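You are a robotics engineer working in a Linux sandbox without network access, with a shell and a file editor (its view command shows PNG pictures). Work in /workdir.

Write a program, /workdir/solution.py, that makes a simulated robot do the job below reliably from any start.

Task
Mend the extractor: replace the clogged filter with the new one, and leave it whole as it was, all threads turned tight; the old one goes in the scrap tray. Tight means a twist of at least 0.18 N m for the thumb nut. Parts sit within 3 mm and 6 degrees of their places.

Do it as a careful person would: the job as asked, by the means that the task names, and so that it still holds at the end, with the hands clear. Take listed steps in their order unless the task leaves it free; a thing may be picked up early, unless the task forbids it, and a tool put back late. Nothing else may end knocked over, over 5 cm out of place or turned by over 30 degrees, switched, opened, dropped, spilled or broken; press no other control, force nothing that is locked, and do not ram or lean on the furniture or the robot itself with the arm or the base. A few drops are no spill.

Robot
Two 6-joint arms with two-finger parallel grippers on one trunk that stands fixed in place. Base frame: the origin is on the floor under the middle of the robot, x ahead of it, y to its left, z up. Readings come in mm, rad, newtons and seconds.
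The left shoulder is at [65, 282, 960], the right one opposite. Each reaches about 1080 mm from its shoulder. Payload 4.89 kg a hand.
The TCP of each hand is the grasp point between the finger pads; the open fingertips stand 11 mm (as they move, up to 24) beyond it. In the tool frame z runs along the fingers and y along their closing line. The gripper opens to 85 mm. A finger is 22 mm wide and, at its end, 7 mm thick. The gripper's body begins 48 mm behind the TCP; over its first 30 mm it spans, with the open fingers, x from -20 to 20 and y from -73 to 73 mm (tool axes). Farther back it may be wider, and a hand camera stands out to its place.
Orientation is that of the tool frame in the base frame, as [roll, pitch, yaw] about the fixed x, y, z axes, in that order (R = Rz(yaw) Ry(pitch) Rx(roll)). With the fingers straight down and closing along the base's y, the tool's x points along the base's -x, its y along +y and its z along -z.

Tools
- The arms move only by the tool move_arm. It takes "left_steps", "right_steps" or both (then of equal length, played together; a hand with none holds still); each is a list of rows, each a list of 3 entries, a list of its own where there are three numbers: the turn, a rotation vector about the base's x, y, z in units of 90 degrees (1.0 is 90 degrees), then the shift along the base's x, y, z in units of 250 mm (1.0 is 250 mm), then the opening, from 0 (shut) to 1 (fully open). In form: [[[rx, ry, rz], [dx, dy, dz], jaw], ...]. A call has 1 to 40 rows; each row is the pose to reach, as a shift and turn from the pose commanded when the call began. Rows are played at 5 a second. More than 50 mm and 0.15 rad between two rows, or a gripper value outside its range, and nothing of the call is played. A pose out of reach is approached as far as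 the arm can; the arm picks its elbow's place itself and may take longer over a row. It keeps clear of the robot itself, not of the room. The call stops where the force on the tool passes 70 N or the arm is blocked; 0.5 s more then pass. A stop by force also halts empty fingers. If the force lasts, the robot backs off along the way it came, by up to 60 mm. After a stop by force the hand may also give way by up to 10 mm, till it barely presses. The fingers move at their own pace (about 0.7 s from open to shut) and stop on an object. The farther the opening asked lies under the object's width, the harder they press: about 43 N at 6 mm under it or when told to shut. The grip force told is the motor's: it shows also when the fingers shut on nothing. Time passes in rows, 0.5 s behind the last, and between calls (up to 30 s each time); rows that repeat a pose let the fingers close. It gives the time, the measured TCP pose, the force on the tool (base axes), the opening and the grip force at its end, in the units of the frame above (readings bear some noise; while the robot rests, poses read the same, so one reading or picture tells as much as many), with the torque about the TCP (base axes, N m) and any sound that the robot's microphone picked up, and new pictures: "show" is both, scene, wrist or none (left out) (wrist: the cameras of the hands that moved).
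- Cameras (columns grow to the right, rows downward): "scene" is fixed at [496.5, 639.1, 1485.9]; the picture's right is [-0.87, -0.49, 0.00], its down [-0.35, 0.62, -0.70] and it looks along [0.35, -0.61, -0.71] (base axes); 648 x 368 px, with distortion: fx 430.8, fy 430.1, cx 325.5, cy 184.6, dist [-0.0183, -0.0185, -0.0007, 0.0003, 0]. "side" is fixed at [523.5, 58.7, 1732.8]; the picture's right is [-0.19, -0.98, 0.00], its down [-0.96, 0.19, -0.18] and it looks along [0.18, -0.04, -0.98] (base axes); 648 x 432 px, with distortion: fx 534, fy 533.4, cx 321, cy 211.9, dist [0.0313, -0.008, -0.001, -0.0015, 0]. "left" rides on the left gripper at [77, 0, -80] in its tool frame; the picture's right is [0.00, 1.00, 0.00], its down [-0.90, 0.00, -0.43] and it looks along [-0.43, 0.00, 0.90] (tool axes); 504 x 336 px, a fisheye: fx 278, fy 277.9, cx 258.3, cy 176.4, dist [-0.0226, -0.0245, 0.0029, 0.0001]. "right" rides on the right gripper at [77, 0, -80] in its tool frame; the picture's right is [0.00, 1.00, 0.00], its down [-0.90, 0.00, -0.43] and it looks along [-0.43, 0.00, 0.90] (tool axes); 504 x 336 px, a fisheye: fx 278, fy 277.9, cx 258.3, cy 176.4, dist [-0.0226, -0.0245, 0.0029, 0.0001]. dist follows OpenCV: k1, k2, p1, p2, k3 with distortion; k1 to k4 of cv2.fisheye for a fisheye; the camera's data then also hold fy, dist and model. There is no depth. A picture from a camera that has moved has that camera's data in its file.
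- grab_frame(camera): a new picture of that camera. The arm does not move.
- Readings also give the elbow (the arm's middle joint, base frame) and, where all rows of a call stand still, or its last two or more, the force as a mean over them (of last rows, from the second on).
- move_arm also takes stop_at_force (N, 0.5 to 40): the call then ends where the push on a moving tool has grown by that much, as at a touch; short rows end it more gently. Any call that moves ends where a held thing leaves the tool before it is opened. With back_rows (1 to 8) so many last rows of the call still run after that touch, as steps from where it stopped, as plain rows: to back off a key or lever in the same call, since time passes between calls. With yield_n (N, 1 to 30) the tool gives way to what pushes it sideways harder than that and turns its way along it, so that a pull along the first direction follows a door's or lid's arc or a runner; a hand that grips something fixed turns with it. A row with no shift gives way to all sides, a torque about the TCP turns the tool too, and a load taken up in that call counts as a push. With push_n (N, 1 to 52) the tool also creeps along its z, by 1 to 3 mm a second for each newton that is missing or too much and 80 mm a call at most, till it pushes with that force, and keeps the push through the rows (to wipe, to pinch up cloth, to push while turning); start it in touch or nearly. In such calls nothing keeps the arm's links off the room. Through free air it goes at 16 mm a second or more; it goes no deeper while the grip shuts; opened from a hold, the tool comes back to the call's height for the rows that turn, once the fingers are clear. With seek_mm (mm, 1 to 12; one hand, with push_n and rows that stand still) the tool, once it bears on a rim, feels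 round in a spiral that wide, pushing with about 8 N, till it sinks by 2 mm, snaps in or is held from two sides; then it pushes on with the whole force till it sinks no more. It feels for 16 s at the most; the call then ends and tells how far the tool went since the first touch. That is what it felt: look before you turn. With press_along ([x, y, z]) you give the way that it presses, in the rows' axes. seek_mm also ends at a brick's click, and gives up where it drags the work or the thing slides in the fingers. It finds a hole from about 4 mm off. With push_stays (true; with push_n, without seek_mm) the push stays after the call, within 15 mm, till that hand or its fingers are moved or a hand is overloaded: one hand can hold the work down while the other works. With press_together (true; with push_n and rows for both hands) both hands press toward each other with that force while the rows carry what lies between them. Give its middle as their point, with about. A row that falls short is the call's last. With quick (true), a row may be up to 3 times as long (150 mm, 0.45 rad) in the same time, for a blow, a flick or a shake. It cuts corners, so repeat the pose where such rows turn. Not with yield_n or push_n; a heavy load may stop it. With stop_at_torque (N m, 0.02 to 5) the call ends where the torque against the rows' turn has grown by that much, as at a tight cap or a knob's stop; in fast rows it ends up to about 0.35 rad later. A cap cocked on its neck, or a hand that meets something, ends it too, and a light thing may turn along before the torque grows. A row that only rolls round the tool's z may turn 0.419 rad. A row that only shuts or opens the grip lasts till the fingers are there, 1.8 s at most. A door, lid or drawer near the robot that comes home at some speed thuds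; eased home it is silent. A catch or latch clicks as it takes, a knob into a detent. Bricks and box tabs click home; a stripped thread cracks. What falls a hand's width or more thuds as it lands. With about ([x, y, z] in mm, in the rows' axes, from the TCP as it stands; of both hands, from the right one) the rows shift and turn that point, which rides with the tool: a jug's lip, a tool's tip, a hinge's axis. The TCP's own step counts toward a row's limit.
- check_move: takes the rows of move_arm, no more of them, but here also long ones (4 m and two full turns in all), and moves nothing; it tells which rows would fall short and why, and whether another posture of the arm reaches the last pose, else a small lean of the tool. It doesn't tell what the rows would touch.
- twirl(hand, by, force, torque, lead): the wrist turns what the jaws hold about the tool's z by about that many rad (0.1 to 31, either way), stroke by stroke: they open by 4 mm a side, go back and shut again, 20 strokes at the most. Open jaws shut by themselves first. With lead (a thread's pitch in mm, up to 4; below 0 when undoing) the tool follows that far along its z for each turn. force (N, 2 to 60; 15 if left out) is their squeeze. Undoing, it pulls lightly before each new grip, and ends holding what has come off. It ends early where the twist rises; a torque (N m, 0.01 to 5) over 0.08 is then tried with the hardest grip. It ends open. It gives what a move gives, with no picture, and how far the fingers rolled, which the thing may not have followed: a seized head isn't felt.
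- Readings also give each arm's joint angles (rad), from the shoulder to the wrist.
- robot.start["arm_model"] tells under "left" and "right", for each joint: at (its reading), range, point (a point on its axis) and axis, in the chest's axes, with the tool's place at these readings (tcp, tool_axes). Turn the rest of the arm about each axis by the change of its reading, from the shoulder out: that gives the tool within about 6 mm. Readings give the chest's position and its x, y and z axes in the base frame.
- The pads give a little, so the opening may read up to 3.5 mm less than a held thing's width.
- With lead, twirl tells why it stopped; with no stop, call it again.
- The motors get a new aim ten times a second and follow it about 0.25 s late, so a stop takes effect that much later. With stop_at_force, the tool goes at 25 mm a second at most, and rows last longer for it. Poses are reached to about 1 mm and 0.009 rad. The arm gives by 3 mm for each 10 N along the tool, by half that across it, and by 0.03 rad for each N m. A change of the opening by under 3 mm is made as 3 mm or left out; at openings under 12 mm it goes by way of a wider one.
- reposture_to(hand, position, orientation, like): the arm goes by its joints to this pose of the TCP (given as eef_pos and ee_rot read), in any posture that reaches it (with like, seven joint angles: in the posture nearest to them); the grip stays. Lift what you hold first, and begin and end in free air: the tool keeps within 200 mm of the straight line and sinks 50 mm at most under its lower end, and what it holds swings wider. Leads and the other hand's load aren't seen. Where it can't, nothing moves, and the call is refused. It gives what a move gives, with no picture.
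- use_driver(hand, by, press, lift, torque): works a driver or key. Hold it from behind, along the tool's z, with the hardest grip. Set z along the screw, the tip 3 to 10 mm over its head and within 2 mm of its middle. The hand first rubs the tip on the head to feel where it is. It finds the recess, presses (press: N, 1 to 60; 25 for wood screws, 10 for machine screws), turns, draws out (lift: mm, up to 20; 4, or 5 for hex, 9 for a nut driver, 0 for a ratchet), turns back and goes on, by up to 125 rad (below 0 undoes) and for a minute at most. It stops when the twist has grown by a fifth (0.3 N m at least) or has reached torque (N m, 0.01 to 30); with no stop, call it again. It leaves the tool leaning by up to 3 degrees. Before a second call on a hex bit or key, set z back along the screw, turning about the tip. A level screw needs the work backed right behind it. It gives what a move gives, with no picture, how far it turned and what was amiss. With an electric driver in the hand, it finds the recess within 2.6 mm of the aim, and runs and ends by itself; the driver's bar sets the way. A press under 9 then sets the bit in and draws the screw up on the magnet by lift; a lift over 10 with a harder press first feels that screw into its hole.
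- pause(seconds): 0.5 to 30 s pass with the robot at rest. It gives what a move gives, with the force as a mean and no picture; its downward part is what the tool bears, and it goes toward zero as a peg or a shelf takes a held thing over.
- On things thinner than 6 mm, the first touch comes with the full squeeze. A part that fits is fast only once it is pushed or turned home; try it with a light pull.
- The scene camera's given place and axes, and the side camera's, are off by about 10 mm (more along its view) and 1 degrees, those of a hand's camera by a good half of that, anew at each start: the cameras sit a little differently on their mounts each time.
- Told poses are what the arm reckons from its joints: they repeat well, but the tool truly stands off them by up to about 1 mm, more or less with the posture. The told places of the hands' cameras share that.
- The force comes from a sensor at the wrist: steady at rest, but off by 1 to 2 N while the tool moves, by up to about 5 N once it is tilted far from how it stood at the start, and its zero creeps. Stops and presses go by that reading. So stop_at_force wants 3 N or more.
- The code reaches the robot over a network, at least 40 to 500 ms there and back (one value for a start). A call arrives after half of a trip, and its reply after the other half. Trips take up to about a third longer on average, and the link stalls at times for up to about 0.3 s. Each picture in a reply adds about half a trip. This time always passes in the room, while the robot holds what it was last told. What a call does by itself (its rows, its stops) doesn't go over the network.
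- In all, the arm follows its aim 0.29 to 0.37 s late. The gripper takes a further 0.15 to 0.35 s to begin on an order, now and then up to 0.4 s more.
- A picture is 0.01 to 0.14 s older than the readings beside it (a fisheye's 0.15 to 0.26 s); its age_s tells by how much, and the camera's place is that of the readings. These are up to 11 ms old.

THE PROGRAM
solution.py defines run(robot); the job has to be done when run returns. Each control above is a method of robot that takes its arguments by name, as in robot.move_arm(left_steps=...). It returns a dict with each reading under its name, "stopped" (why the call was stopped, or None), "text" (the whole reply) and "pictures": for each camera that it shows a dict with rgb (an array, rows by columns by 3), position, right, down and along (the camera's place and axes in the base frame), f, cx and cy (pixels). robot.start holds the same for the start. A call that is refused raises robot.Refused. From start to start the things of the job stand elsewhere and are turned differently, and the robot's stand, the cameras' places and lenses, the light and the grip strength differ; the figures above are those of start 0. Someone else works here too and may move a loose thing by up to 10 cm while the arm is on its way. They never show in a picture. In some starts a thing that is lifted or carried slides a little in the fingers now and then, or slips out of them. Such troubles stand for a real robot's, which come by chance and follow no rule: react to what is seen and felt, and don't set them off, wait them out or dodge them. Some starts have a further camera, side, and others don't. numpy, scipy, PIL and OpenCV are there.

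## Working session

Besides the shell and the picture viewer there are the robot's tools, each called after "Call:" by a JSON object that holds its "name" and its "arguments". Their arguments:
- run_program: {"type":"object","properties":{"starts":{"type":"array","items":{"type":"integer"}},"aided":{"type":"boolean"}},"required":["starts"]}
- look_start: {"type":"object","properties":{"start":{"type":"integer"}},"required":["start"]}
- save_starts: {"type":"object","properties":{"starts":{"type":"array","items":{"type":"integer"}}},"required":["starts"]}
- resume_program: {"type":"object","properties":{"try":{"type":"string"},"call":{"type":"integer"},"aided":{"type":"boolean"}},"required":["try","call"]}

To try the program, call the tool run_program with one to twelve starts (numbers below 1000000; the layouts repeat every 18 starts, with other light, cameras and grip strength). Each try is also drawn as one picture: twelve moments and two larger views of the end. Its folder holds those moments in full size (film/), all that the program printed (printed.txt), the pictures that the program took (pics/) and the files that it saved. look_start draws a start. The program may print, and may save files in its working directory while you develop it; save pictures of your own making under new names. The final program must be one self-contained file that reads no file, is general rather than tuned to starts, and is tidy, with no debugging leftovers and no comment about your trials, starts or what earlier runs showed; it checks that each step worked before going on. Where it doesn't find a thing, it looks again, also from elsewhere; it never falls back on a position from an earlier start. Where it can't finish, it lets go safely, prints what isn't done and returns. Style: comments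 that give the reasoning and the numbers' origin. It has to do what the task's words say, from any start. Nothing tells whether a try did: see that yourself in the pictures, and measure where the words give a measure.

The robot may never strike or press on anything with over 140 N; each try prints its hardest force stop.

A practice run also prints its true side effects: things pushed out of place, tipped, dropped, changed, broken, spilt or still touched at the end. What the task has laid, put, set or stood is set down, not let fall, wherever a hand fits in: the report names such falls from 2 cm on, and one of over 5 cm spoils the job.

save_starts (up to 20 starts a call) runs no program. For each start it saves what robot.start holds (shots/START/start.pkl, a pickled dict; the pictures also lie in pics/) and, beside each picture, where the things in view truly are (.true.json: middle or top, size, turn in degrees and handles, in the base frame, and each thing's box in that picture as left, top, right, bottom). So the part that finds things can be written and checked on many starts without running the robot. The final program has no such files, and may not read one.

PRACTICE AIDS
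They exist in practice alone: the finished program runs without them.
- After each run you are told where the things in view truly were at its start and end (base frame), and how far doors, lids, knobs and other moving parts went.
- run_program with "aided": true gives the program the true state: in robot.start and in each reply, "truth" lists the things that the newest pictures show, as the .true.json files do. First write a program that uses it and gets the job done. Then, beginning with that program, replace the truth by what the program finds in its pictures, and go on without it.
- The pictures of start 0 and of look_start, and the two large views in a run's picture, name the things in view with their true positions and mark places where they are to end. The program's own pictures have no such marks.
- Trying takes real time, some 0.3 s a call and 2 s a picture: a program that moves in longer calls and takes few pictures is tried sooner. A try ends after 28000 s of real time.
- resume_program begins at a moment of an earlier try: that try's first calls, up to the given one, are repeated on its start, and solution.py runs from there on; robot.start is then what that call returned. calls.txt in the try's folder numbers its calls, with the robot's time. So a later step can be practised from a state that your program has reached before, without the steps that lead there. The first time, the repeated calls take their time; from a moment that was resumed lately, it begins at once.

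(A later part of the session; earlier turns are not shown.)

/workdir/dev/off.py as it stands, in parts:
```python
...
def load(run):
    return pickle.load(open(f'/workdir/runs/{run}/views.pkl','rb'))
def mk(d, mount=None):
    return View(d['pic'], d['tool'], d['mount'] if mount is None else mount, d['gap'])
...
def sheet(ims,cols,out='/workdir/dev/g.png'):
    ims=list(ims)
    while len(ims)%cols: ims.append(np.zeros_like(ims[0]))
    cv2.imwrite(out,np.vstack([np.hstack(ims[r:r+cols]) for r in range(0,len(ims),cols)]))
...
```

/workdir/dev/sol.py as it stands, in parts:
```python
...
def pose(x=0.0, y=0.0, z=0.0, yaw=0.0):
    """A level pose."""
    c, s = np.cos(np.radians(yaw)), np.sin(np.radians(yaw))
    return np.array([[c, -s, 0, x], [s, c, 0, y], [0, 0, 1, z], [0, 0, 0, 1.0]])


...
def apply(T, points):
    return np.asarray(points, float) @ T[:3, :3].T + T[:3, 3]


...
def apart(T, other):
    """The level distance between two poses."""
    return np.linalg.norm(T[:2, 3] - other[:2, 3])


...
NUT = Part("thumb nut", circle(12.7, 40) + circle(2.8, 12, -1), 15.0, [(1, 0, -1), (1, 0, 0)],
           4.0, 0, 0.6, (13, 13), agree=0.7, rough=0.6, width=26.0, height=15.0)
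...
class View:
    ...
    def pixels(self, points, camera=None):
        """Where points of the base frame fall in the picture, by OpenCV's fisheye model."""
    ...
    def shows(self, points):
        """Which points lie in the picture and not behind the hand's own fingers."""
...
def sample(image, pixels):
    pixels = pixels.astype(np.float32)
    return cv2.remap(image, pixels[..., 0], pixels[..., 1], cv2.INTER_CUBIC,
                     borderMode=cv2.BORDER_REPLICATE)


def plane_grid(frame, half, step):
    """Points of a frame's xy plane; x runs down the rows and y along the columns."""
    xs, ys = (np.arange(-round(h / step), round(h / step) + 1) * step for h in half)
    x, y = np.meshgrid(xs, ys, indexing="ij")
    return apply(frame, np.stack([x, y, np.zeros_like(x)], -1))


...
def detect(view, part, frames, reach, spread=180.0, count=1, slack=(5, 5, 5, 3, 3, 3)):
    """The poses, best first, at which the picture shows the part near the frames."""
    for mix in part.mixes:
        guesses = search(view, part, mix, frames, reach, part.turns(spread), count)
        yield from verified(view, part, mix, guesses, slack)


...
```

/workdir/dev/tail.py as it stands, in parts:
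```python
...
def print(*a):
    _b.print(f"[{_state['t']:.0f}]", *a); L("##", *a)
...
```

```bash
cd /workdir && sed -n 800,1100p dev/sol.py; cat dev/tail.py dev/drop.py dev/mk.sh dev/off.py dev/sum.py
```

```text
        gripper's body off the housing. The grille's handle is flat; the others are round.
        """
        def cost(hand, T, tool):
            """Upright, with reach and roll to spare, closing on a level line, and not barred."""
            lift = max(0.0, self.level - apply(T, part.hull)[:, 2].min())
            if not (hand.reaches(raised(tool, lift)) and self.clear(tool)):
                return np.inf
            spare, _, roll = hand.posture(tool)
            barred = sum(distance(tool, other) < 20 and abs(tool[:3, 1] @ other[:3, 1]) > 0.8
                         for other in self.blocked)
            return (4 * (180 - tilt_of(tool)) + 0.2 * abs(roll) - 0.5 * min(spare, 60)
                    + 60 * abs(tool[2, 1]) + 300 * barred)

        options = []
        for hand, lean, yaw in itertools.product(self.hands, range(0, 31, 5),
                                                 range(0, 360, 180 if part is GRILLE else 15)):
            # The lower corner of the 22 mm wide fingertips stays 1.5 mm over the floor.
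            tips = part.floor + 1.5 + 11 * np.sin(np.radians(lean))
            grip = fingers_down(0, 0, tips, yaw, lean) @ pose(z=-fingertip(0))
            taking = lean + cost(hand, start, start @ grip)
            if taking < np.inf:
                options += [(taking + cost(hand, goal, goal @ grip), hand, grip, goal)
                            for goal in goals]
        best = min(options, key=lambda option: option[0], default=[np.inf])
        return best[1:] if best[0] < np.inf else None

    def confirm(self, hand, part, T):
        """A closer look at a part that should be at T."""
        view = hand.look()
        fits = detect(view, part, [T], 14, 6)
        if part is NUT and self.on_bench(T):  # it is too small to show height and tilt well
            flat = pose(*T[:2, 3], self.bench, yaw_of(T))
            fits = itertools.chain(detect(view, part, [flat], 14, slack=(5, 5, 0.1, 0, 0, 0)), fits)
        for fit in fits:
            return fit
        raise Miss(f"the {part.name} is no longer where it was seen")

    def on_bench(self, T):
        return abs(T[2, 3] - self.bench) < 8 and tilt_of(T) < 12

    def pick(self, part, T, goals):
        """Grips and lifts a part seen at T; gives the hand and the goal that suits its grip."""
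        plan = self.plan(part, T, goals)
        if not plan:
            raise Miss(f"the {part.name} is out of reach")
        hand, grip, goal = plan
        hover = part.height - part.floor + 12

        def over(height):
            return T @ pose(z=height) @ grip

        hand.jaw = part.width + 18
        self.go(hand, over(hover), apply(T, part.hull)[:, 2].max() + 8)
        # It is looked at again on the way down, for someone may have moved it meanwhile.
        T = self.confirm(hand, part, T)
        for height in () if self.in_well(T) else (hover + 30, hover):  # the rim would hide it
            if hand.aim[2, 3] > over(height)[2, 3] + 5:
                hand.lower(over(height))
                T = self.confirm(hand, part, T)
        self.places[part] = T
        hand.lower(over(hover - 6))
        if hand.move(over(0), 3.0, TOUCH):
            if distance(hand.tool, over(0)) > 5:
                self.blocked.append(over(0))
                raise Miss(f"the fingers met something on their way to the {part.name}")
            hand.move(hand.aim @ pose(z=-2.5))
        hand.set_jaw(0.0)
        if abs(hand.gap - part.width) > 3.5:
            self.blocked.append(over(0))
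            hand.set_jaw(part.width + 18)
            raise Miss(f"the fingers didn't get hold of the {part.name}")
        hand.part, hand.hold = part, inv(hand.tool) @ T
        if hand.move(hand.lifted(hand.aim, self.level), 5.0, 25):  # none weighs over 2 N
            self.set_down(hand)
            raise Miss(f"the {part.name} doesn't lift off")
        return hand, goal

    def put(self, hand, goal, depth=0.0):
        """Carries the held part over its goal, lowers it by touch and lets go.

        depth is how far it has to slide down into a close fit.
        """
        part = hand.part
        self.go(hand, goal @ inv(hand.hold))
        self.places[part] = goal
        for offset in FEEL_AROUND if depth else FEEL_AROUND[:2]:
            # It may slide in the fingers at any time, so they are checked at each height.
            for height in (depth + 12, depth + 4) if depth else (12,):
                hand.check_hold()
                target = goal @ pose(*offset) @ inv(hand.hold)
                hand.lower(raised(target, height))
            touched = hand.move(raised(target, -6), 1.5, TOUCH)
            # A nut that has caught on the stud's chamfer stands 3.5 mm high or more.
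            if touched and hand.tool[2, 3] - target[2, 3] < (2.2 if depth else 4):
                hand.let_go()
                return
            hand.move(raised(target, depth + 14), 8)
        raise Miss(f"the {part.name} doesn't go down into its place")

    def lies_at(self, hand, part, goal, tolerance):
        """Looks whether a part that has been let go lies at its goal."""
        for yaw in (0, 60):
            for T in detect(self.look_from(hand, goal, 110, yaw), part, [goal], 14, 6):
                if distance(T, goal) < tolerance and tilt_of(T) < (12 if part is NUT else 2.5):
                    return
        raise Miss(f"the {part.name} doesn't lie in its place")

    def bring(self, part, T, goals, tolerance, depth=0.0):
        """Takes a part from T to the handiest of the goals."""
        hand, goal = self.pick(part, T, goals)
        if depth:  # a close fit goes by where this very arm reckons the extractor to be
            goal = hand.rim @ inv(self.rim) @ goal
        self.put(hand, goal, depth)
        self.lies_at(hand, part, goal, tolerance)

    # ---- mending what went wrong

    def set_down(self, hand):
        """Lowers what is held until it touches, and lets go."""
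        hand.move(raised(hand.aim, self.bench - hand.aim[2, 3]), 3.0, TOUCH)
        self.places[hand.part] = hand.tool @ hand.hold
        hand.let_go()

    def recover(self):
        """Leaves both hands empty and high enough to pass over any fallen part."""
        for hand in self.hands:
            with contextlib.suppress(*self.troubles):
                if hand.part:
                    tools = [T @ inv(hand.hold) for T in hand.part.alike(self.homes[hand.part])]
                    self.go(hand, min(tools, key=lambda tool: abs(hand.posture(tool)[2])))
            with contextlib.suppress(*self.troubles):
                if hand.part:
                    self.set_down(hand)
            with contextlib.suppress(*self.troubles):
                if hand.gap < 30:
                    hand.set_jaw(hand.gap + 12)
                hand.rise(self.level + 30)

    def persist(self, attempt, *arguments):
        """Whether the step has been done; each attempt starts from what is to be seen."""
        for _ in range(6):
            try:
                attempt(*arguments)
                return True
            except self.troubles as trouble:
                print(f"  setback: {trouble}")
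                self.recover()
        return False

    # ---- the thumb nuts

    def stud(self, end, hand=None, height=GRILLE_TOP):
        return (hand.rim if hand else self.rim) @ pose(end * STUD, 0, height)

    def nut_height(self, hand, end):
        """How far over the grille the nut on a stud stands; None if there is none."""
        seat = self.stud(end, hand)
        hand.jaw = NUT.width + 14
        for yaw in (0, 60):
            self.go(hand, raised(fingers_down(*seat[:3, 3], yaw), 64))
            view = hand.look()
            # The stud fixes its place, so the slanting view tells its height.
            for mix in NUT.mixes:
                for T in search(view, NUT, mix, [raised(seat, h) for h in (0, 4, 8, 12)], 2, [0]):
                    fit = refine(view, NUT, mix, pose(*seat[:2, 3], T[2, 3]), (0.1, 0.1, 5, 0, 0, 0))
                    if fit is not None:
                        return fit[2, 3] - seat[2, 3]
        return None

    def straddle(self, hand, end, height):
        """Stands the open fingers upright around the stud, their tips height over the grille."""
        seat = self.stud(end, hand)
        target = fingers_down(*seat[:2, 3], seat[2, 3] + fingertip(0) + height, yaw_of(hand.aim))
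        if not hand.reaches(target):  # twirl may have left the roll near its stop
            target = target @ pose(yaw=20 * np.sign(hand.posture(target)[2]))
        hand.lower(target)

    def unscrew(self, hand, end, height):
        """Turns the nut, which stands so high, off its stud and ends holding it."""
        seat = self.stud(end, hand)
        for _ in range(8):  # a call gives two turns or more, and the thread has seven
            self.straddle(hand, end, height + 1.5)
            stop = hand.twirl(-31, 40, 1.0)
            if hand.gap < NUT.width + 3:
                hand.part, hand.jaw = NUT, 0.0
                nut = pose(*apply(hand.tool, [0, 0, NUT_HOLD]), yaw_of(hand.tool))
                hand.hold = inv(hand.tool) @ nut
                if not hand.move(raised(hand.aim, 14), 3.0, 10):
                    return
                hand.let_go()  # the thread still holds it
            elif stop:
                raise Miss(f"the thumb nut doesn't turn: {stop}")
            tips = hand.tool[2, 3] - fingertip(0) - seat[2, 3]
            height = min(tips - 1.5, THREAD_START - GRILLE_TOP)
        raise Miss("the thumb nut doesn't come off")

    def take_off_nut(self, end):
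        if end in self.nuts:
            self.places[NUT] = self.nuts.pop(end)
        hand = self.handiest(self.stud(end))
        self.find_room(hand, self.stud(end))
        home = self.homes[NUT]
        height = self.nut_height(hand, end)
        if height is None:  # it has slipped out of the fingers
            self.bring(NUT, self.find(NUT)[0], NUT.alike(home), 12)
        else:
            self.unscrew(hand, end, height if height > 2 else 0.0)
            self.put(hand, fingers_down(*home[:2, 3], self.bench + NUT_HOLD) @ hand.hold)
            self.lies_at(hand, NUT, home, 12)
        self.nuts[end] = self.homes.pop(NUT)

    def fit_nut(self, end):
        if end in self.nuts:
            self.places[NUT] = self.homes[NUT] = self.nuts.pop(end)
        hand = self.handiest(self.stud(end))
        if self.nut_height(hand, end) is None:
            T, _ = self.find(NUT)
            if not self.on_bench(T):  # only from there is it gripped squarely enough
                self.bring(NUT, T, NUT.alike(self.homes[NUT]), 12)
                T, _ = self.find(NUT)
            carrier, goal = self.pick(NUT, T, NUT.alike(self.stud(end, None, THREAD_START)))
            self.put(carrier, carrier.rim @ inv(self.rim) @ goal, STUD_TIP - THREAD_START)
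            if self.nut_height(hand, end) is None:
                raise Miss("the thumb nut doesn't sit on its stud")
        for _ in range(5):  # a call gives two turns or more, and six are needed
            # From 4.5 mm up the tips can follow the thread for a call and not rub the grille.
            self.straddle(hand, end, 4.5)
            tight = "torque" in hand.twirl(31, 20, TIGHT)
            if tight:
                break
        height = self.nut_height(hand, end)
        if height is None:
            raise Miss("the thumb nut has left its stud")
        if height > 1.5:  # it has been started askew, or its thread hasn't caught
            self.unscrew(hand, end, height)
            raise Miss("the thumb nut didn't run down to the grille")
        if not tight:
            raise Miss("the thumb nut isn't tight yet")
        self.nuts[end] = self.stud(end)

    # ---- the grille and the filters

    def take_off_grille(self):
        self.find_room(self.handiest(self.rim))
        self.places.setdefault(GRILLE, self.rim)
        self.bring(GRILLE, self.find_grille(), [self.homes[GRILLE]], 10)

    def fit_grille(self):
        self.bring(GRILLE, self.find_grille(), [self.rim], 2.0, STUD_TIP)

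    def find_grille(self):
        """Either way round would fit; it is kept the way it came off."""
        T, _ = self.find(GRILLE)
        return max(GRILLE.alike(T), key=lambda T: T[:3, 0] @ self.rim[:3, 0])

    def scrap_old_filter(self):
        tray, _ = self.find(TRAY)
        floor = self.homes[OLD_FILTER] = pose(*tray[:2, 3], self.bench + TRAY_FLOOR, yaw_of(tray))
        self.places.setdefault(OLD_FILTER, raised(self.rim, WELL_FLOOR))
        T, view = self.find(OLD_FILTER)
        if self.in_well(T):
            self.pleats = 90 * round((yaw_of(along_pleats(view, T)) - yaw_of(self.rim)) / 90)
        self.bring(OLD_FILTER, T, OLD_FILTER.alike(floor), 5)

    def fit_new_filter(self):
        T, view = self.find(NEW_FILTER)
        self.homes.setdefault(NEW_FILTER, T)
        goals = [self.rim @ pose(0, 0, WELL_FLOOR, self.pleats + turn) for turn in (0, 180)]
        self.bring(NEW_FILTER, along_pleats(view, T), goals, 2.5, -WELL_FLOOR)

    def leave(self):
        for hand in self.hands:
            self.retire(hand)


def run(robot):
    job = Job(robot)
    steps = [("find the extractor", job.find_extractor),
             *((f"calibrate the {hand.name} camera", job.calibrate, hand) for hand in job.hands),
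             ("take off the first thumb nut", job.take_off_nut, 1),
             ("take off the second thumb nut", job.take_off_nut, -1),
             ("take off the grille", job.take_off_grille),
             ("put the clogged filter in the scrap tray", job.scrap_old_filter),
             ("fit the new filter", job.fit_new_filter),
             ("fit the grille", job.fit_grille),
             ("fit and tighten the first thumb nut", job.fit_nut, 1),
             ("fit and tighten the second thumb nut", job.fit_nut, -1)]
    while steps and job.persist(*steps[0][1:]):
        print(f"done: {steps.pop(0)[0]}")
    for name, *_ in steps:
        print(f"NOT done: {name}")
    if not job.persist(job.leave):
        print("NOT done: take the hands clear")


# ======================= development tail (not part of the final program)
import pickle as _pk, sys as _sys, traceback as _tb, builtins as _b
_log = open("log.txt", "w"); _views = []; _state = {"t": 0, "truth": None}
def L(*a):
    _b.print(f"[{_state['t']:7.1f}]", *a, file=_log, flush=True)
def print(*a):
    _b.print(f"[{_state['t']:.0f}]", *a); L("##", *a)
np.set_printoptions(precision=2, suppress=True, linewidth=200)
def _f(T): return f"{T[:3,3]} yaw {yaw_of(T):.2f} tilt {tilt_of(T):.1f}"
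class _R:
    def __init__(s, r): s._r = r; s.start = r.start; s.Refused = r.Refused
    def __getattr__(s, n):
        def call(**k):
            r = getattr(s._r, n)(**k)
            _state['t'] = r.get('time_s', _state['t']); _state['truth'] = r.get('truth')
            h = k.get('hand') or ('left' if 'left_steps' in k else 'right' if 'right_steps' in k else None)
            if h:
                ex = [x for x in r['text'].split('\n') if not x.startswith(('left_','right_','time_s','chest','left joints','right joints','stopped'))]
                fr = [f.name for f in _tb.extract_stack()[-9:-1] if f.name not in ('play','<genexpr>','g','move','travel')]
                L(' ', '>'.join(fr[-2:]), h[0], *r[h+'_eef_pos'], '|', *np.round(np.degrees(r[h+'_ee_rot']),1), 'F', *r[h+'_force'], 'T', r[h+'_torque'][2], 'g', r[h+'_finger_gap'], (r['stopped'] or '').replace('the force on the tool changed by as much as was asked','TOUCH').replace('stopped in ','')[:70], ex or '')
            return r
        return call
_look = Hand.look
def _look2(self):
    v = _look(self)
    _views.append(dict(t=_state['t'], hand=self.name, pic=v.lens, tool=v.tool, mount=self.mount, gap=v.gap, truth=_state['truth'], rim=self.rim, part=self.part and self.part.name, hold=self.hold, by=_tb.extract_stack()[-2].name))
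    v.n = len(_views) - 1
    L('VIEW', v.n, _tb.extract_stack()[-3].name, _tb.extract_stack()[-2].name, *[f"| {t['name'][-6:]} {t['centre']} y{t['yaw']} t{t['tilt']}" for t in _state['truth'] or [] if 'centre' in t and (t.get('tilt') or 0) > 3 and 'eaf' not in t['name']])
    return v
Hand.look = _look2
_verified = verified
def _tru(name):
    return [t for t in _state['truth'] or [] if name in t['name'] and 'centre' in t]
def verified(view, part, *a, **k):
    tr = _views[view.n]['truth'] or []
    for T in _verified(view, part, *a, **k):
        s = _f(T)
        c = [t for t in tr if part.name in t['name'] and 'centre' in t]
        if c:
            t = min(c, key=lambda t: np.linalg.norm(np.array(t['centre']) - T[:3, 3]))
            s += f" ERR {apply(T,[0,0,t['size'][2]/2]) - t['centre']} {wrap(yaw_of(T)-t['yaw'],90) if part.period else 0:.1f} tilt {t['tilt']}"
        L('DET', view.n, [f.name for f in _tb.extract_stack() if f.name not in ('verified', 'detect', 'g', 'sightings')][-1], part.name, s)
        yield T
def _wrap(cls, name, after):
    f = getattr(cls, name)
    def g(self, *a, **k):
        o = f(self, *a, **k); after(self, o, *a); return o
    g.__name__ = name; setattr(cls, name, g)
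_wrap(Job, 'calibrate', lambda s, o, h: L('CAL', h.name, _f(h.rim), h.mount[:3, 3]))
_wrap(Job, 'feel_grille', lambda s, o, h: L('FEEL', h.name, _f(s.rim)))
_wrap(Job, 'nut_height', lambda s, o, h, e: L('NUTH', len(_views) - 1, o))
_wrap(Job, 'find_room', lambda s, o, *a: L('PARK', len(_views) - 1, [(p.name, T[:2, 3]) for p, T in s.homes.items()]))
_wrap(Job, 'recover', lambda s, o: L('RECOVERED'))
_wrap(Hand, 'check_hold', lambda s, o: L('HOLD', _f(s.hold)))
_run = run
def run(robot):
    try: _run(_R(robot))
    except Exception: L(_tb.format_exc()); raise
    finally: _pk.dump(_views, open('views.pkl', 'wb'))


# ======================= development: parts are let fall at random points of a carry
_rng = np.random.default_rng()
_put = Job.put; _budget = {'n': 0}
def _put2(self, hand, goal, depth=0.0):
    if _budget['n'] > 0:
        _budget['n'] -= 1
        hand.rise(self.level)
        a, b = hand.aim, hand.lifted(goal @ inv(hand.hold), self.level)
        n = int(max(distance(a, b) / 25, np.linalg.norm(difference(b, a)[1]) / 8)) + 1
        u = _rng.uniform(0, 1) ** 1.3
        k = int(u * n); frac = u * n - k
        shares = [min(1.0, (i + frac) / n) for i in range(0, k + 3)]
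        rows = []
        for i, sh in enumerate(shares):
            shift, turn = difference(between(a, b, sh), a)
            rows.append([(turn / 90).tolist(), (shift / 250).tolist(), (hand.part.width + 25) / 85 if i >= k else 0.0])
        L('DROP', hand.part.name, f'{u:.2f}', (between(a, b, u) @ hand.hold)[:3, 3] - self.rim[:3, 3])
        name = hand.part.name
        hand.reading = hand.robot.move_arm(**{hand.name + '_steps': rows}); hand.aim = hand.tool
        hand.part = None; hand.set_jaw(0.0)
        raise Miss(f"the {name} slipped out of the fingers (injected)")
    return _put(self, hand, goal, depth)
Job.put = _put2
_persist = Job.persist
def _persist2(self, attempt, *a):
    _budget['n'] = 1
    ok = _persist(self, attempt, *a)
    if not ok: print('FAILED', attempt.__name__, a)
    return True
Job.persist = _persist2
cd /workdir; cat dev/sol.py dev/tail.py $@ > solution.py; python3 -m py_compile solution.py && echo ok
"""offline helpers: rebuild Views from a run's views.pkl"""
import sys, pickle, importlib, time
sys.path.insert(0,'/workdir/dev')
import numpy as np, cv2
import sol
from sol import *
np.set_printoptions(precision=2, suppress=True, linewidth=200)
def load(run):
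    return pickle.load(open(f'/workdir/runs/{run}/views.pkl','rb'))
def mk(d, mount=None):
    return View(d['pic'], d['tool'], d['mount'] if mount is None else mount, d['gap'])
def f(T): return f"{T[:3,3]} yaw {yaw_of(T):.2f} tilt {tilt_of(T):.1f}"
def draw(v, items=(), sc=2, crop=None, label=''):
    im=cv2.resize(v.lens['rgb'][...,::-1].copy(),None,fx=sc,fy=sc,interpolation=cv2.INTER_CUBIC)
    for part,T,col in items:
        P=apply(T,part.points); s=v.shows(P)
        for p,ok in zip(v.pixels(P),s):
            cv2.circle(im,tuple(int(round(c*16)) for c in (p+0.5)*sc-0.5),16,col if ok else (128,128,128),-1,cv2.LINE_AA,4)
    if crop: im=im[crop[1]*sc:crop[3]*sc,crop[0]*sc:crop[2]*sc].copy()
    cv2.putText(im,label,(5,15),0,0.5,(0,0,255),1)
    return im
def sheet(ims,cols,out='/workdir/dev/g.png'):
    ims=list(ims)
    while len(ims)%cols: ims.append(np.zeros_like(ims[0]))
    cv2.imwrite(out,np.vstack([np.hstack(ims[r:r+cols]) for r in range(0,len(ims),cols)]))
if __name__=='__main__':
    run=sys.argv[1]; V=load(run); cols=int(sys.argv[2]); sc=int(sys.argv[3])
    sheet([draw(mk(V[int(i)]),sc=sc,label=f"{i} {V[int(i)]['by']}") for i in sys.argv[4:]],cols)
import re,sys,glob
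for run in sorted(glob.glob(f'/workdir/runs/{sys.argv[1]}_*'),key=lambda r:int(r.split('start')[-1])):
    L=open(run+'/log.txt').read().split('\n'); cur=None; out=[]
    for l in L:
        t=l[1:8].strip(); b=l[10:]
        if b.startswith('DROP'):
            cur=dict(t=t,what=b[5:],after=None,n=0,view=None); out.append(cur)
        elif cur and b.startswith('VIEW'):
            if cur['view'] is None: cur['view']=b.split()[1]
            if cur['after'] is None and '|' in b and cur['n']<=1: cur['after']=b[b.index('|'):]
        elif cur and 'setback' in b: cur['n']+=1
        elif cur and 'FAILED' in b: cur['fail']=True
        elif cur and b.startswith('## done'): cur=None
    for c in out:
        if c['n']>1 or c.get('fail') or len(sys.argv)>2:
            print(run.split('start')[-1],c['t'],'v',c['view'],re.sub(r'\.\d+(?=[ \]])|\.(?=[ \]])','',c['what'][:c['what'].index('[')-5]+c['what'][c['what'].index('['):]).replace('  ',' '),'n',c['n']-1,'FAIL' if c.get('fail') else '',(c['after'] or '').replace('.0','')[:90])
```

```bash
cd /workdir && cat dev/t20.py; echo ------; cat dev/t19.py; echo -----; cat dev/t18.py; ls runs | head -80; nproc
```

```text
from off import *
import glob,os
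ims=[]
for run in sorted(glob.glob('/workdir/runs/014_*')):
    run=os.path.basename(run); V=load(run); seen={}
    for i,d in enumerate(V):
        v=mk(d)
        for t in d['truth'] or []:
            if t['name']=='thumb nut' and t['tilt']>5 and t['centre'][2]>700:
                c=np.array(t['centre']); dist=np.linalg.norm(v.camera[:3,3]-c)
                if v.shows(c[None]).all() and not d['part']:
                    k=(t['tilt']//10,)+tuple(c//30)
                    if k not in seen or dist<seen[k][0]: seen[k]=(dist,i,t)
    for k,(dist,i,t) in seen.items():
        v=mk(V[i]); c=v.pixels(np.array(t['centre'])); s=dist/150
        M=np.array([[1/3/s,0,c[0]-100/3/s],[0,1/3/s,c[1]-100/3/s]])
        im=cv2.warpAffine(v.lens['rgb'][...,::-1].copy(),M,(200,200),flags=cv2.INTER_CUBIC|cv2.WARP_INVERSE_MAP)
        cv2.putText(im,f"{run[9:]}:{i} t{t['tilt']} z{t['centre'][2]:.0f} d{dist:.0f}",(2,12),0,0.45,(0,0,255),1); ims.append(im)
print(len(ims)); sheet(ims[:45],9)
------
from off import *
import glob,os
P=np.array([(x,y,0) for x in range(-60,61,5) for y in (-65,65)],float)
for run in sorted(glob.glob('/workdir/runs/01[14]_*')):
    run=os.path.basename(run); V=load(run); o={'left':[],'right':[]}
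    rim=[d['rim'] for d in V if d['rim'] is not None][-1]
    for i,d in enumerate(V[:60]):
        if d['part'] or d['rim'] is None: continue
        v=mk(d); Q=apply(d['rim'],P); Q=Q[(Q[:,0]<rim[0,3])==(v.camera[0,3]<rim[0,3])]; s=v.shows(Q)
        if s.sum()<15: continue
        c=np.median(sample(v.rgb,v.pixels(Q[s])[None])[0],0); o[d['hand']].append([(c[0]-c[2])/(c[0]+c[2]),c[1]/(c[0]+c[2])*2,c[1]])
    print(run[2:],*[f"{h[0]} tint {np.percentile(np.array(x)[:,0],[10,50,90])} g {np.median(np.array(x)[:,1]):.2f} lvl {np.percentile(np.array(x)[:,2],[10,90]).round()}" for h,x in o.items() if x])
-----
from off import *
ims=[]
for run,i in (('014_start23',43),('014_start9',69),('014_start9',70),('014_start11',47)):
    d=load(run)[i]; v=mk(d)
    t=[t for t in d['truth'] if t['name']=='clogged filter'][0]
    T=pose(t['centre'][0],t['centre'][1],790,90)
    e=Edges(v,OLD_FILTER,OLD_FILTER.mixes[0],T,3)
    print(run,i,v.camera[:3,3]-T[:3,3],'tint',tint(v,OLD_FILTER,T),len(e.points),e.sought,np.sum(np.abs(e.errors(T))<1),[f(x) for x in search(v,OLD_FILTER,OLD_FILTER.mixes[0],[T],14,[0])])
    c=v.pixels(T[:3,3]).astype(int); x0=np.clip(c[0]-120,0,504-240); y0=np.clip(c[1]-110,0,336-220)
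    im=draw(v,[],sc=3,crop=(x0,y0,x0+240,y0+220),label=f'{run} {i}')
    for p in e.found: cv2.circle(im,tuple(((p-[x0,y0]+0.5)*3).astype(int)),1,(0,255,0),-1)
    ims.append(im)
sheet(ims,2)
002_start0
003_start0
004_start0
005_start0
006_start0
007_start0
007_start10
007_start14
007_start5
008_start0
009_start0
009_start10
009_start14
010_start0
010_start10
011_start0
011_start1
011_start10
011_start12
011_start13
011_start14
011_start15
011_start2
011_start4
011_start5
011_start7
011_start8
013_start3
014_start11
014_start16
014_start17
014_start19
014_start20
014_start22
014_start23
014_start25
014_start26
014_start28
014_start6
014_start9
2
```

```bash
cd /workdir/dev && python3 t20.py && python3 t19.py
```

```text
28
1_start0 l tint [0.04 0.06 0.07] g 1.02 lvl [167. 200.] r tint [0.04 0.05 0.05] g 1.02 lvl [183. 192.]
1_start1 l tint [0.08 0.08 0.08] g 1.03 lvl [134. 139.] r tint [0.06 0.06 0.06] g 1.05 lvl [123. 128.]
1_start10 l tint [0.08 0.08 0.08] g 1.01 lvl [208. 208.] r tint [0.04 0.05 0.05] g 1.01 lvl [107. 173.]
1_start12 l tint [0.03 0.04 0.04] g 1.05 lvl [160. 208.] r tint [0.01 0.03 0.03] g 1.06 lvl [119. 211.]
1_start13 l tint [0.05 0.06 0.07] g 1.04 lvl [114. 205.] r tint [0.02 0.03 0.03] g 1.05 lvl [182. 226.]
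1_start14 l tint [0.03 0.05 0.06] g 1.03 lvl [159. 217.] r tint [0.08 0.08 0.09] g 1.04 lvl [182. 185.]
1_start15 l tint [0.03 0.03 0.03] g 1.04 lvl [163. 178.] r tint [0.02 0.02 0.03] g 1.04 lvl [109. 187.]
1_start2 l tint [0.08 0.09 0.1 ] g 0.99 lvl [146. 198.] r tint [0.05 0.06 0.06] g 1.02 lvl [153. 177.]
1_start4 l tint [0.09 0.1  0.12] g 1.02 lvl [ 81. 127.] r tint [0.06 0.09 0.09] g 1.02 lvl [ 78. 116.]
1_start5 l tint [0.07 0.08 0.09] g 1.04 lvl [120. 201.] r tint [0.09 0.1  0.1 ] g 1.01 lvl [174. 209.]
1_start7 l tint [0.04 0.05 0.07] g 1.04 lvl [107. 190.] r tint [0.04 0.05 0.05] g 1.05 lvl [174. 189.]
1_start8 l tint [0.03 0.04 0.05] g 1.01 lvl [ 99. 172.] r tint [0.03 0.03 0.03] g 1.02 lvl [169. 175.]
4_start11 l tint [-0.05  0.06  0.07] g 1.03 lvl [128. 192.] r tint [0.06 0.06 0.06] g 1.03 lvl [102. 189.]
4_start16 l tint [0.05 0.06 0.06] g 1.02 lvl [134. 160.] r tint [0.05 0.06 0.06] g 1.02 lvl [127. 153.]
4_start17 l tint [0.08 0.09 0.09] g 1.00 lvl [160. 192.] r tint [0.06 0.07 0.07] g 1.03 lvl [140. 181.]
4_start19 l tint [0.1  0.11 0.12] g 1.01 lvl [127. 158.] r tint [0.07 0.08 0.09] g 1.03 lvl [133. 149.]
4_start20 l tint [0.05 0.06 0.06] g 1.04 lvl [141. 165.] r tint [0.05 0.05 0.06] g 1.04 lvl [133. 151.]
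4_start22 l tint [0.04 0.04 0.05] g 1.02 lvl [140. 154.] r tint [0.04 0.04 0.05] g 1.01 lvl [113. 148.]
4_start23 l tint [-0.09 -0.08 -0.07] g 1.02 lvl [141. 203.] r tint [0.02 0.02 0.03] g 0.99 lvl [154. 198.]
4_start25 l tint [0.01 0.01 0.02] g 1.03 lvl [128. 200.] r tint [0.04 0.04 0.04] g 1.04 lvl [167. 183.]
4_start26 l tint [0.06 0.07 0.08] g 1.03 lvl [128. 190.] r tint [0.02 0.02 0.02] g 1.06 lvl [193. 193.]
4_start28 l tint [0.04 0.05 0.05] g 1.01 lvl [101. 196.] r tint [-0.37  0.05  0.06] g 1.00 lvl [ 93. 186.]
4_start6 l tint [0.07 0.08 0.08] g 1.01 lvl [158. 190.] r tint [0.06 0.07 0.08] g 1.01 lvl [146. 161.]
4_start9 l tint [0.08 0.08 0.09] g 1.03 lvl [152. 177.]
```

View /workdir/dev/g.png

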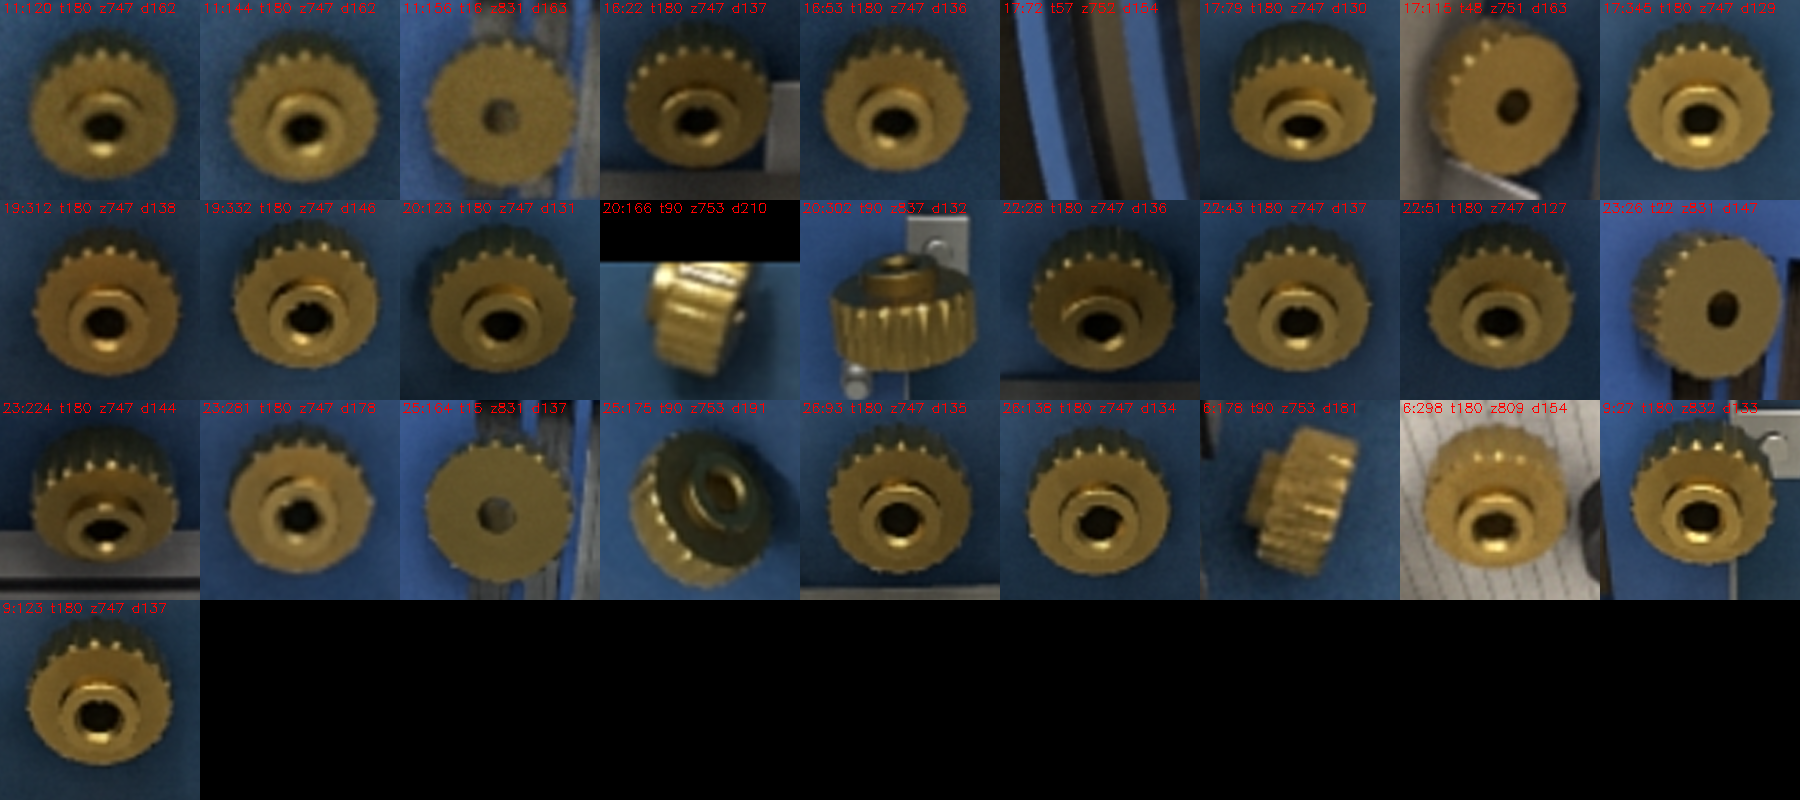

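```bash
cd /workdir/dev && cat > t21.py <<'EOF'
from off import *
import glob,os
rows=[]
for run in sorted(glob.glob('/workdir/runs/01[134]_*')):
    run=os.path.basename(run); V=load(run)
    for i,d in enumerate(V):
        if d['part'] or d['rim'] is None: continue
        v=mk(d)
        for t in d['truth'] or []:
            if t['name']!='thumb nut' or 10<t['tilt']<170 or t['centre'][2]<700: continue
            c=np.array(t['centre']); dist=np.linalg.norm(v.camera[:3,3]-c)
            if dist>290 or not v.shows(c[None]).all(): continue
            if abs(c[2]-831)<8 and t['tilt']<10 and i%5: continue
            T0=pose(c[0],c[1],c[2]-7.5)
            T=next(detect(v,NUT,[T0],14),None)
            if T is None or apart(T,T0)>8: rows.append((run,i,t['tilt'],dist,c[2],np.nan,np.nan,np.nan)); continue
            a=np.arange(36)*np.pi/18
            P=np.array([[(r*np.cos(x),r*np.sin(x),15) for x in a] for r in np.arange(5,10.1,0.5)])
            g=sample(cv2.GaussianBlur(v.rgb[...,0],(0,0),0.7),v.pixels(apply(T,P)))
            lo,mid,hi=np.percentile(g,[2,50,98])
            # hole
            G=plane_grid(T@pose(z=15),(7,7),0.25); h=cv2.GaussianBlur(sample(v.rgb[...,0]-v.rgb[...,2],v.pixels(G)),(0,0),6)
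            k=np.unravel_index(h.argmin(),h.shape); off=G[k]-apply(T,[0,0,15]); s=(c-v.camera[:3,3]); sl=np.hypot(*s[:2])/-s[2]
            rows.append((run,i,t['tilt'],dist,c[2],(hi-lo)/mid,off[:2]@s[:2]/np.hypot(*s[:2])/sl,sl))
pickle.dump(rows,open('t21.pkl','wb'))
for up in (1,0):
  for lo,hi in ((0,175),(175,290)):
    R=np.array([r[3:] for r in rows if (r[2]<90)==up and lo<r[3]<=hi]); ok=~np.isnan(R[:,2])
    print('upright' if up else 'over',lo,hi,len(R),ok.sum(),'tex',np.percentile(R[ok,2],[0,2,10,50,90,98,100]),'hole',np.percentile(R[ok,3],[0,2,10,50,90,98,100]))
EOF
time python3 t21.py
```

```text
upright 0 175 147 144 tex [0.02 0.03 0.03 0.05 0.09 0.27 0.71] hole [-0.91 -0.6   0.    0.    0.39  0.49  0.87]
upright 175 290 766 733 tex [0.01 0.01 0.04 0.07 0.15 0.21 1.  ] hole [-14.62  -7.87   0.     0.28   0.72   1.14  26.19]
over 0 175 101 69 tex [0.56 0.6  0.68 0.86 1.21 1.33 1.66] hole [1.73 1.8  2.24 2.74 3.38 3.6  3.65]
over 175 290 304 262 tex [0.08 0.23 0.28 0.56 0.91 1.26 1.45] hole [ 0.28  1.43  1.61  2.81  3.84 18.06 19.59]
real	1m57.864s
user	1m56.352s
sys	0m1.276s
```

```bash
cd /workdir/dev && cat > t22.py <<'EOF'
from off import *
rows=pickle.load(open('t21.pkl','rb'))
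R=[r for r in rows if r[2]<90 and r[3]<175 and not r[5]<0.12]
R+= sorted([r for r in rows if r[2]<90 and r[3]>=175 and r[5]>0.2],key=lambda r:-r[5])[:12]
ims=[];C={}
for r in R:
    V=C.setdefault(r[0],None) or load(r[0]); C[r[0]]=V
    d=V[r[1]]; v=mk(d)
    t=min([t for t in d['truth'] if t['name']=='thumb nut'],key=lambda t:abs(np.linalg.norm(v.camera[:3,3]-t['centre'])-r[3]))
    c=v.pixels(np.array(t['centre'])); s=r[3]/150
    M=np.array([[1/3/s,0,c[0]-100/3/s],[0,1/3/s,c[1]-100/3/s]])
    im=cv2.warpAffine(v.lens['rgb'][...,::-1].copy(),M,(200,200),flags=cv2.INTER_CUBIC|cv2.WARP_INVERSE_MAP)
    cv2.putText(im,f"{r[0][2:3]}.{r[0][9:]}:{r[1]} d{r[3]:.0f} x{r[5]:.2f}",(2,12),0,0.45,(0,0,255),1); ims.append(im)
sheet(ims,8)
EOF
python3 t22.py
```

```text
(no output)
```

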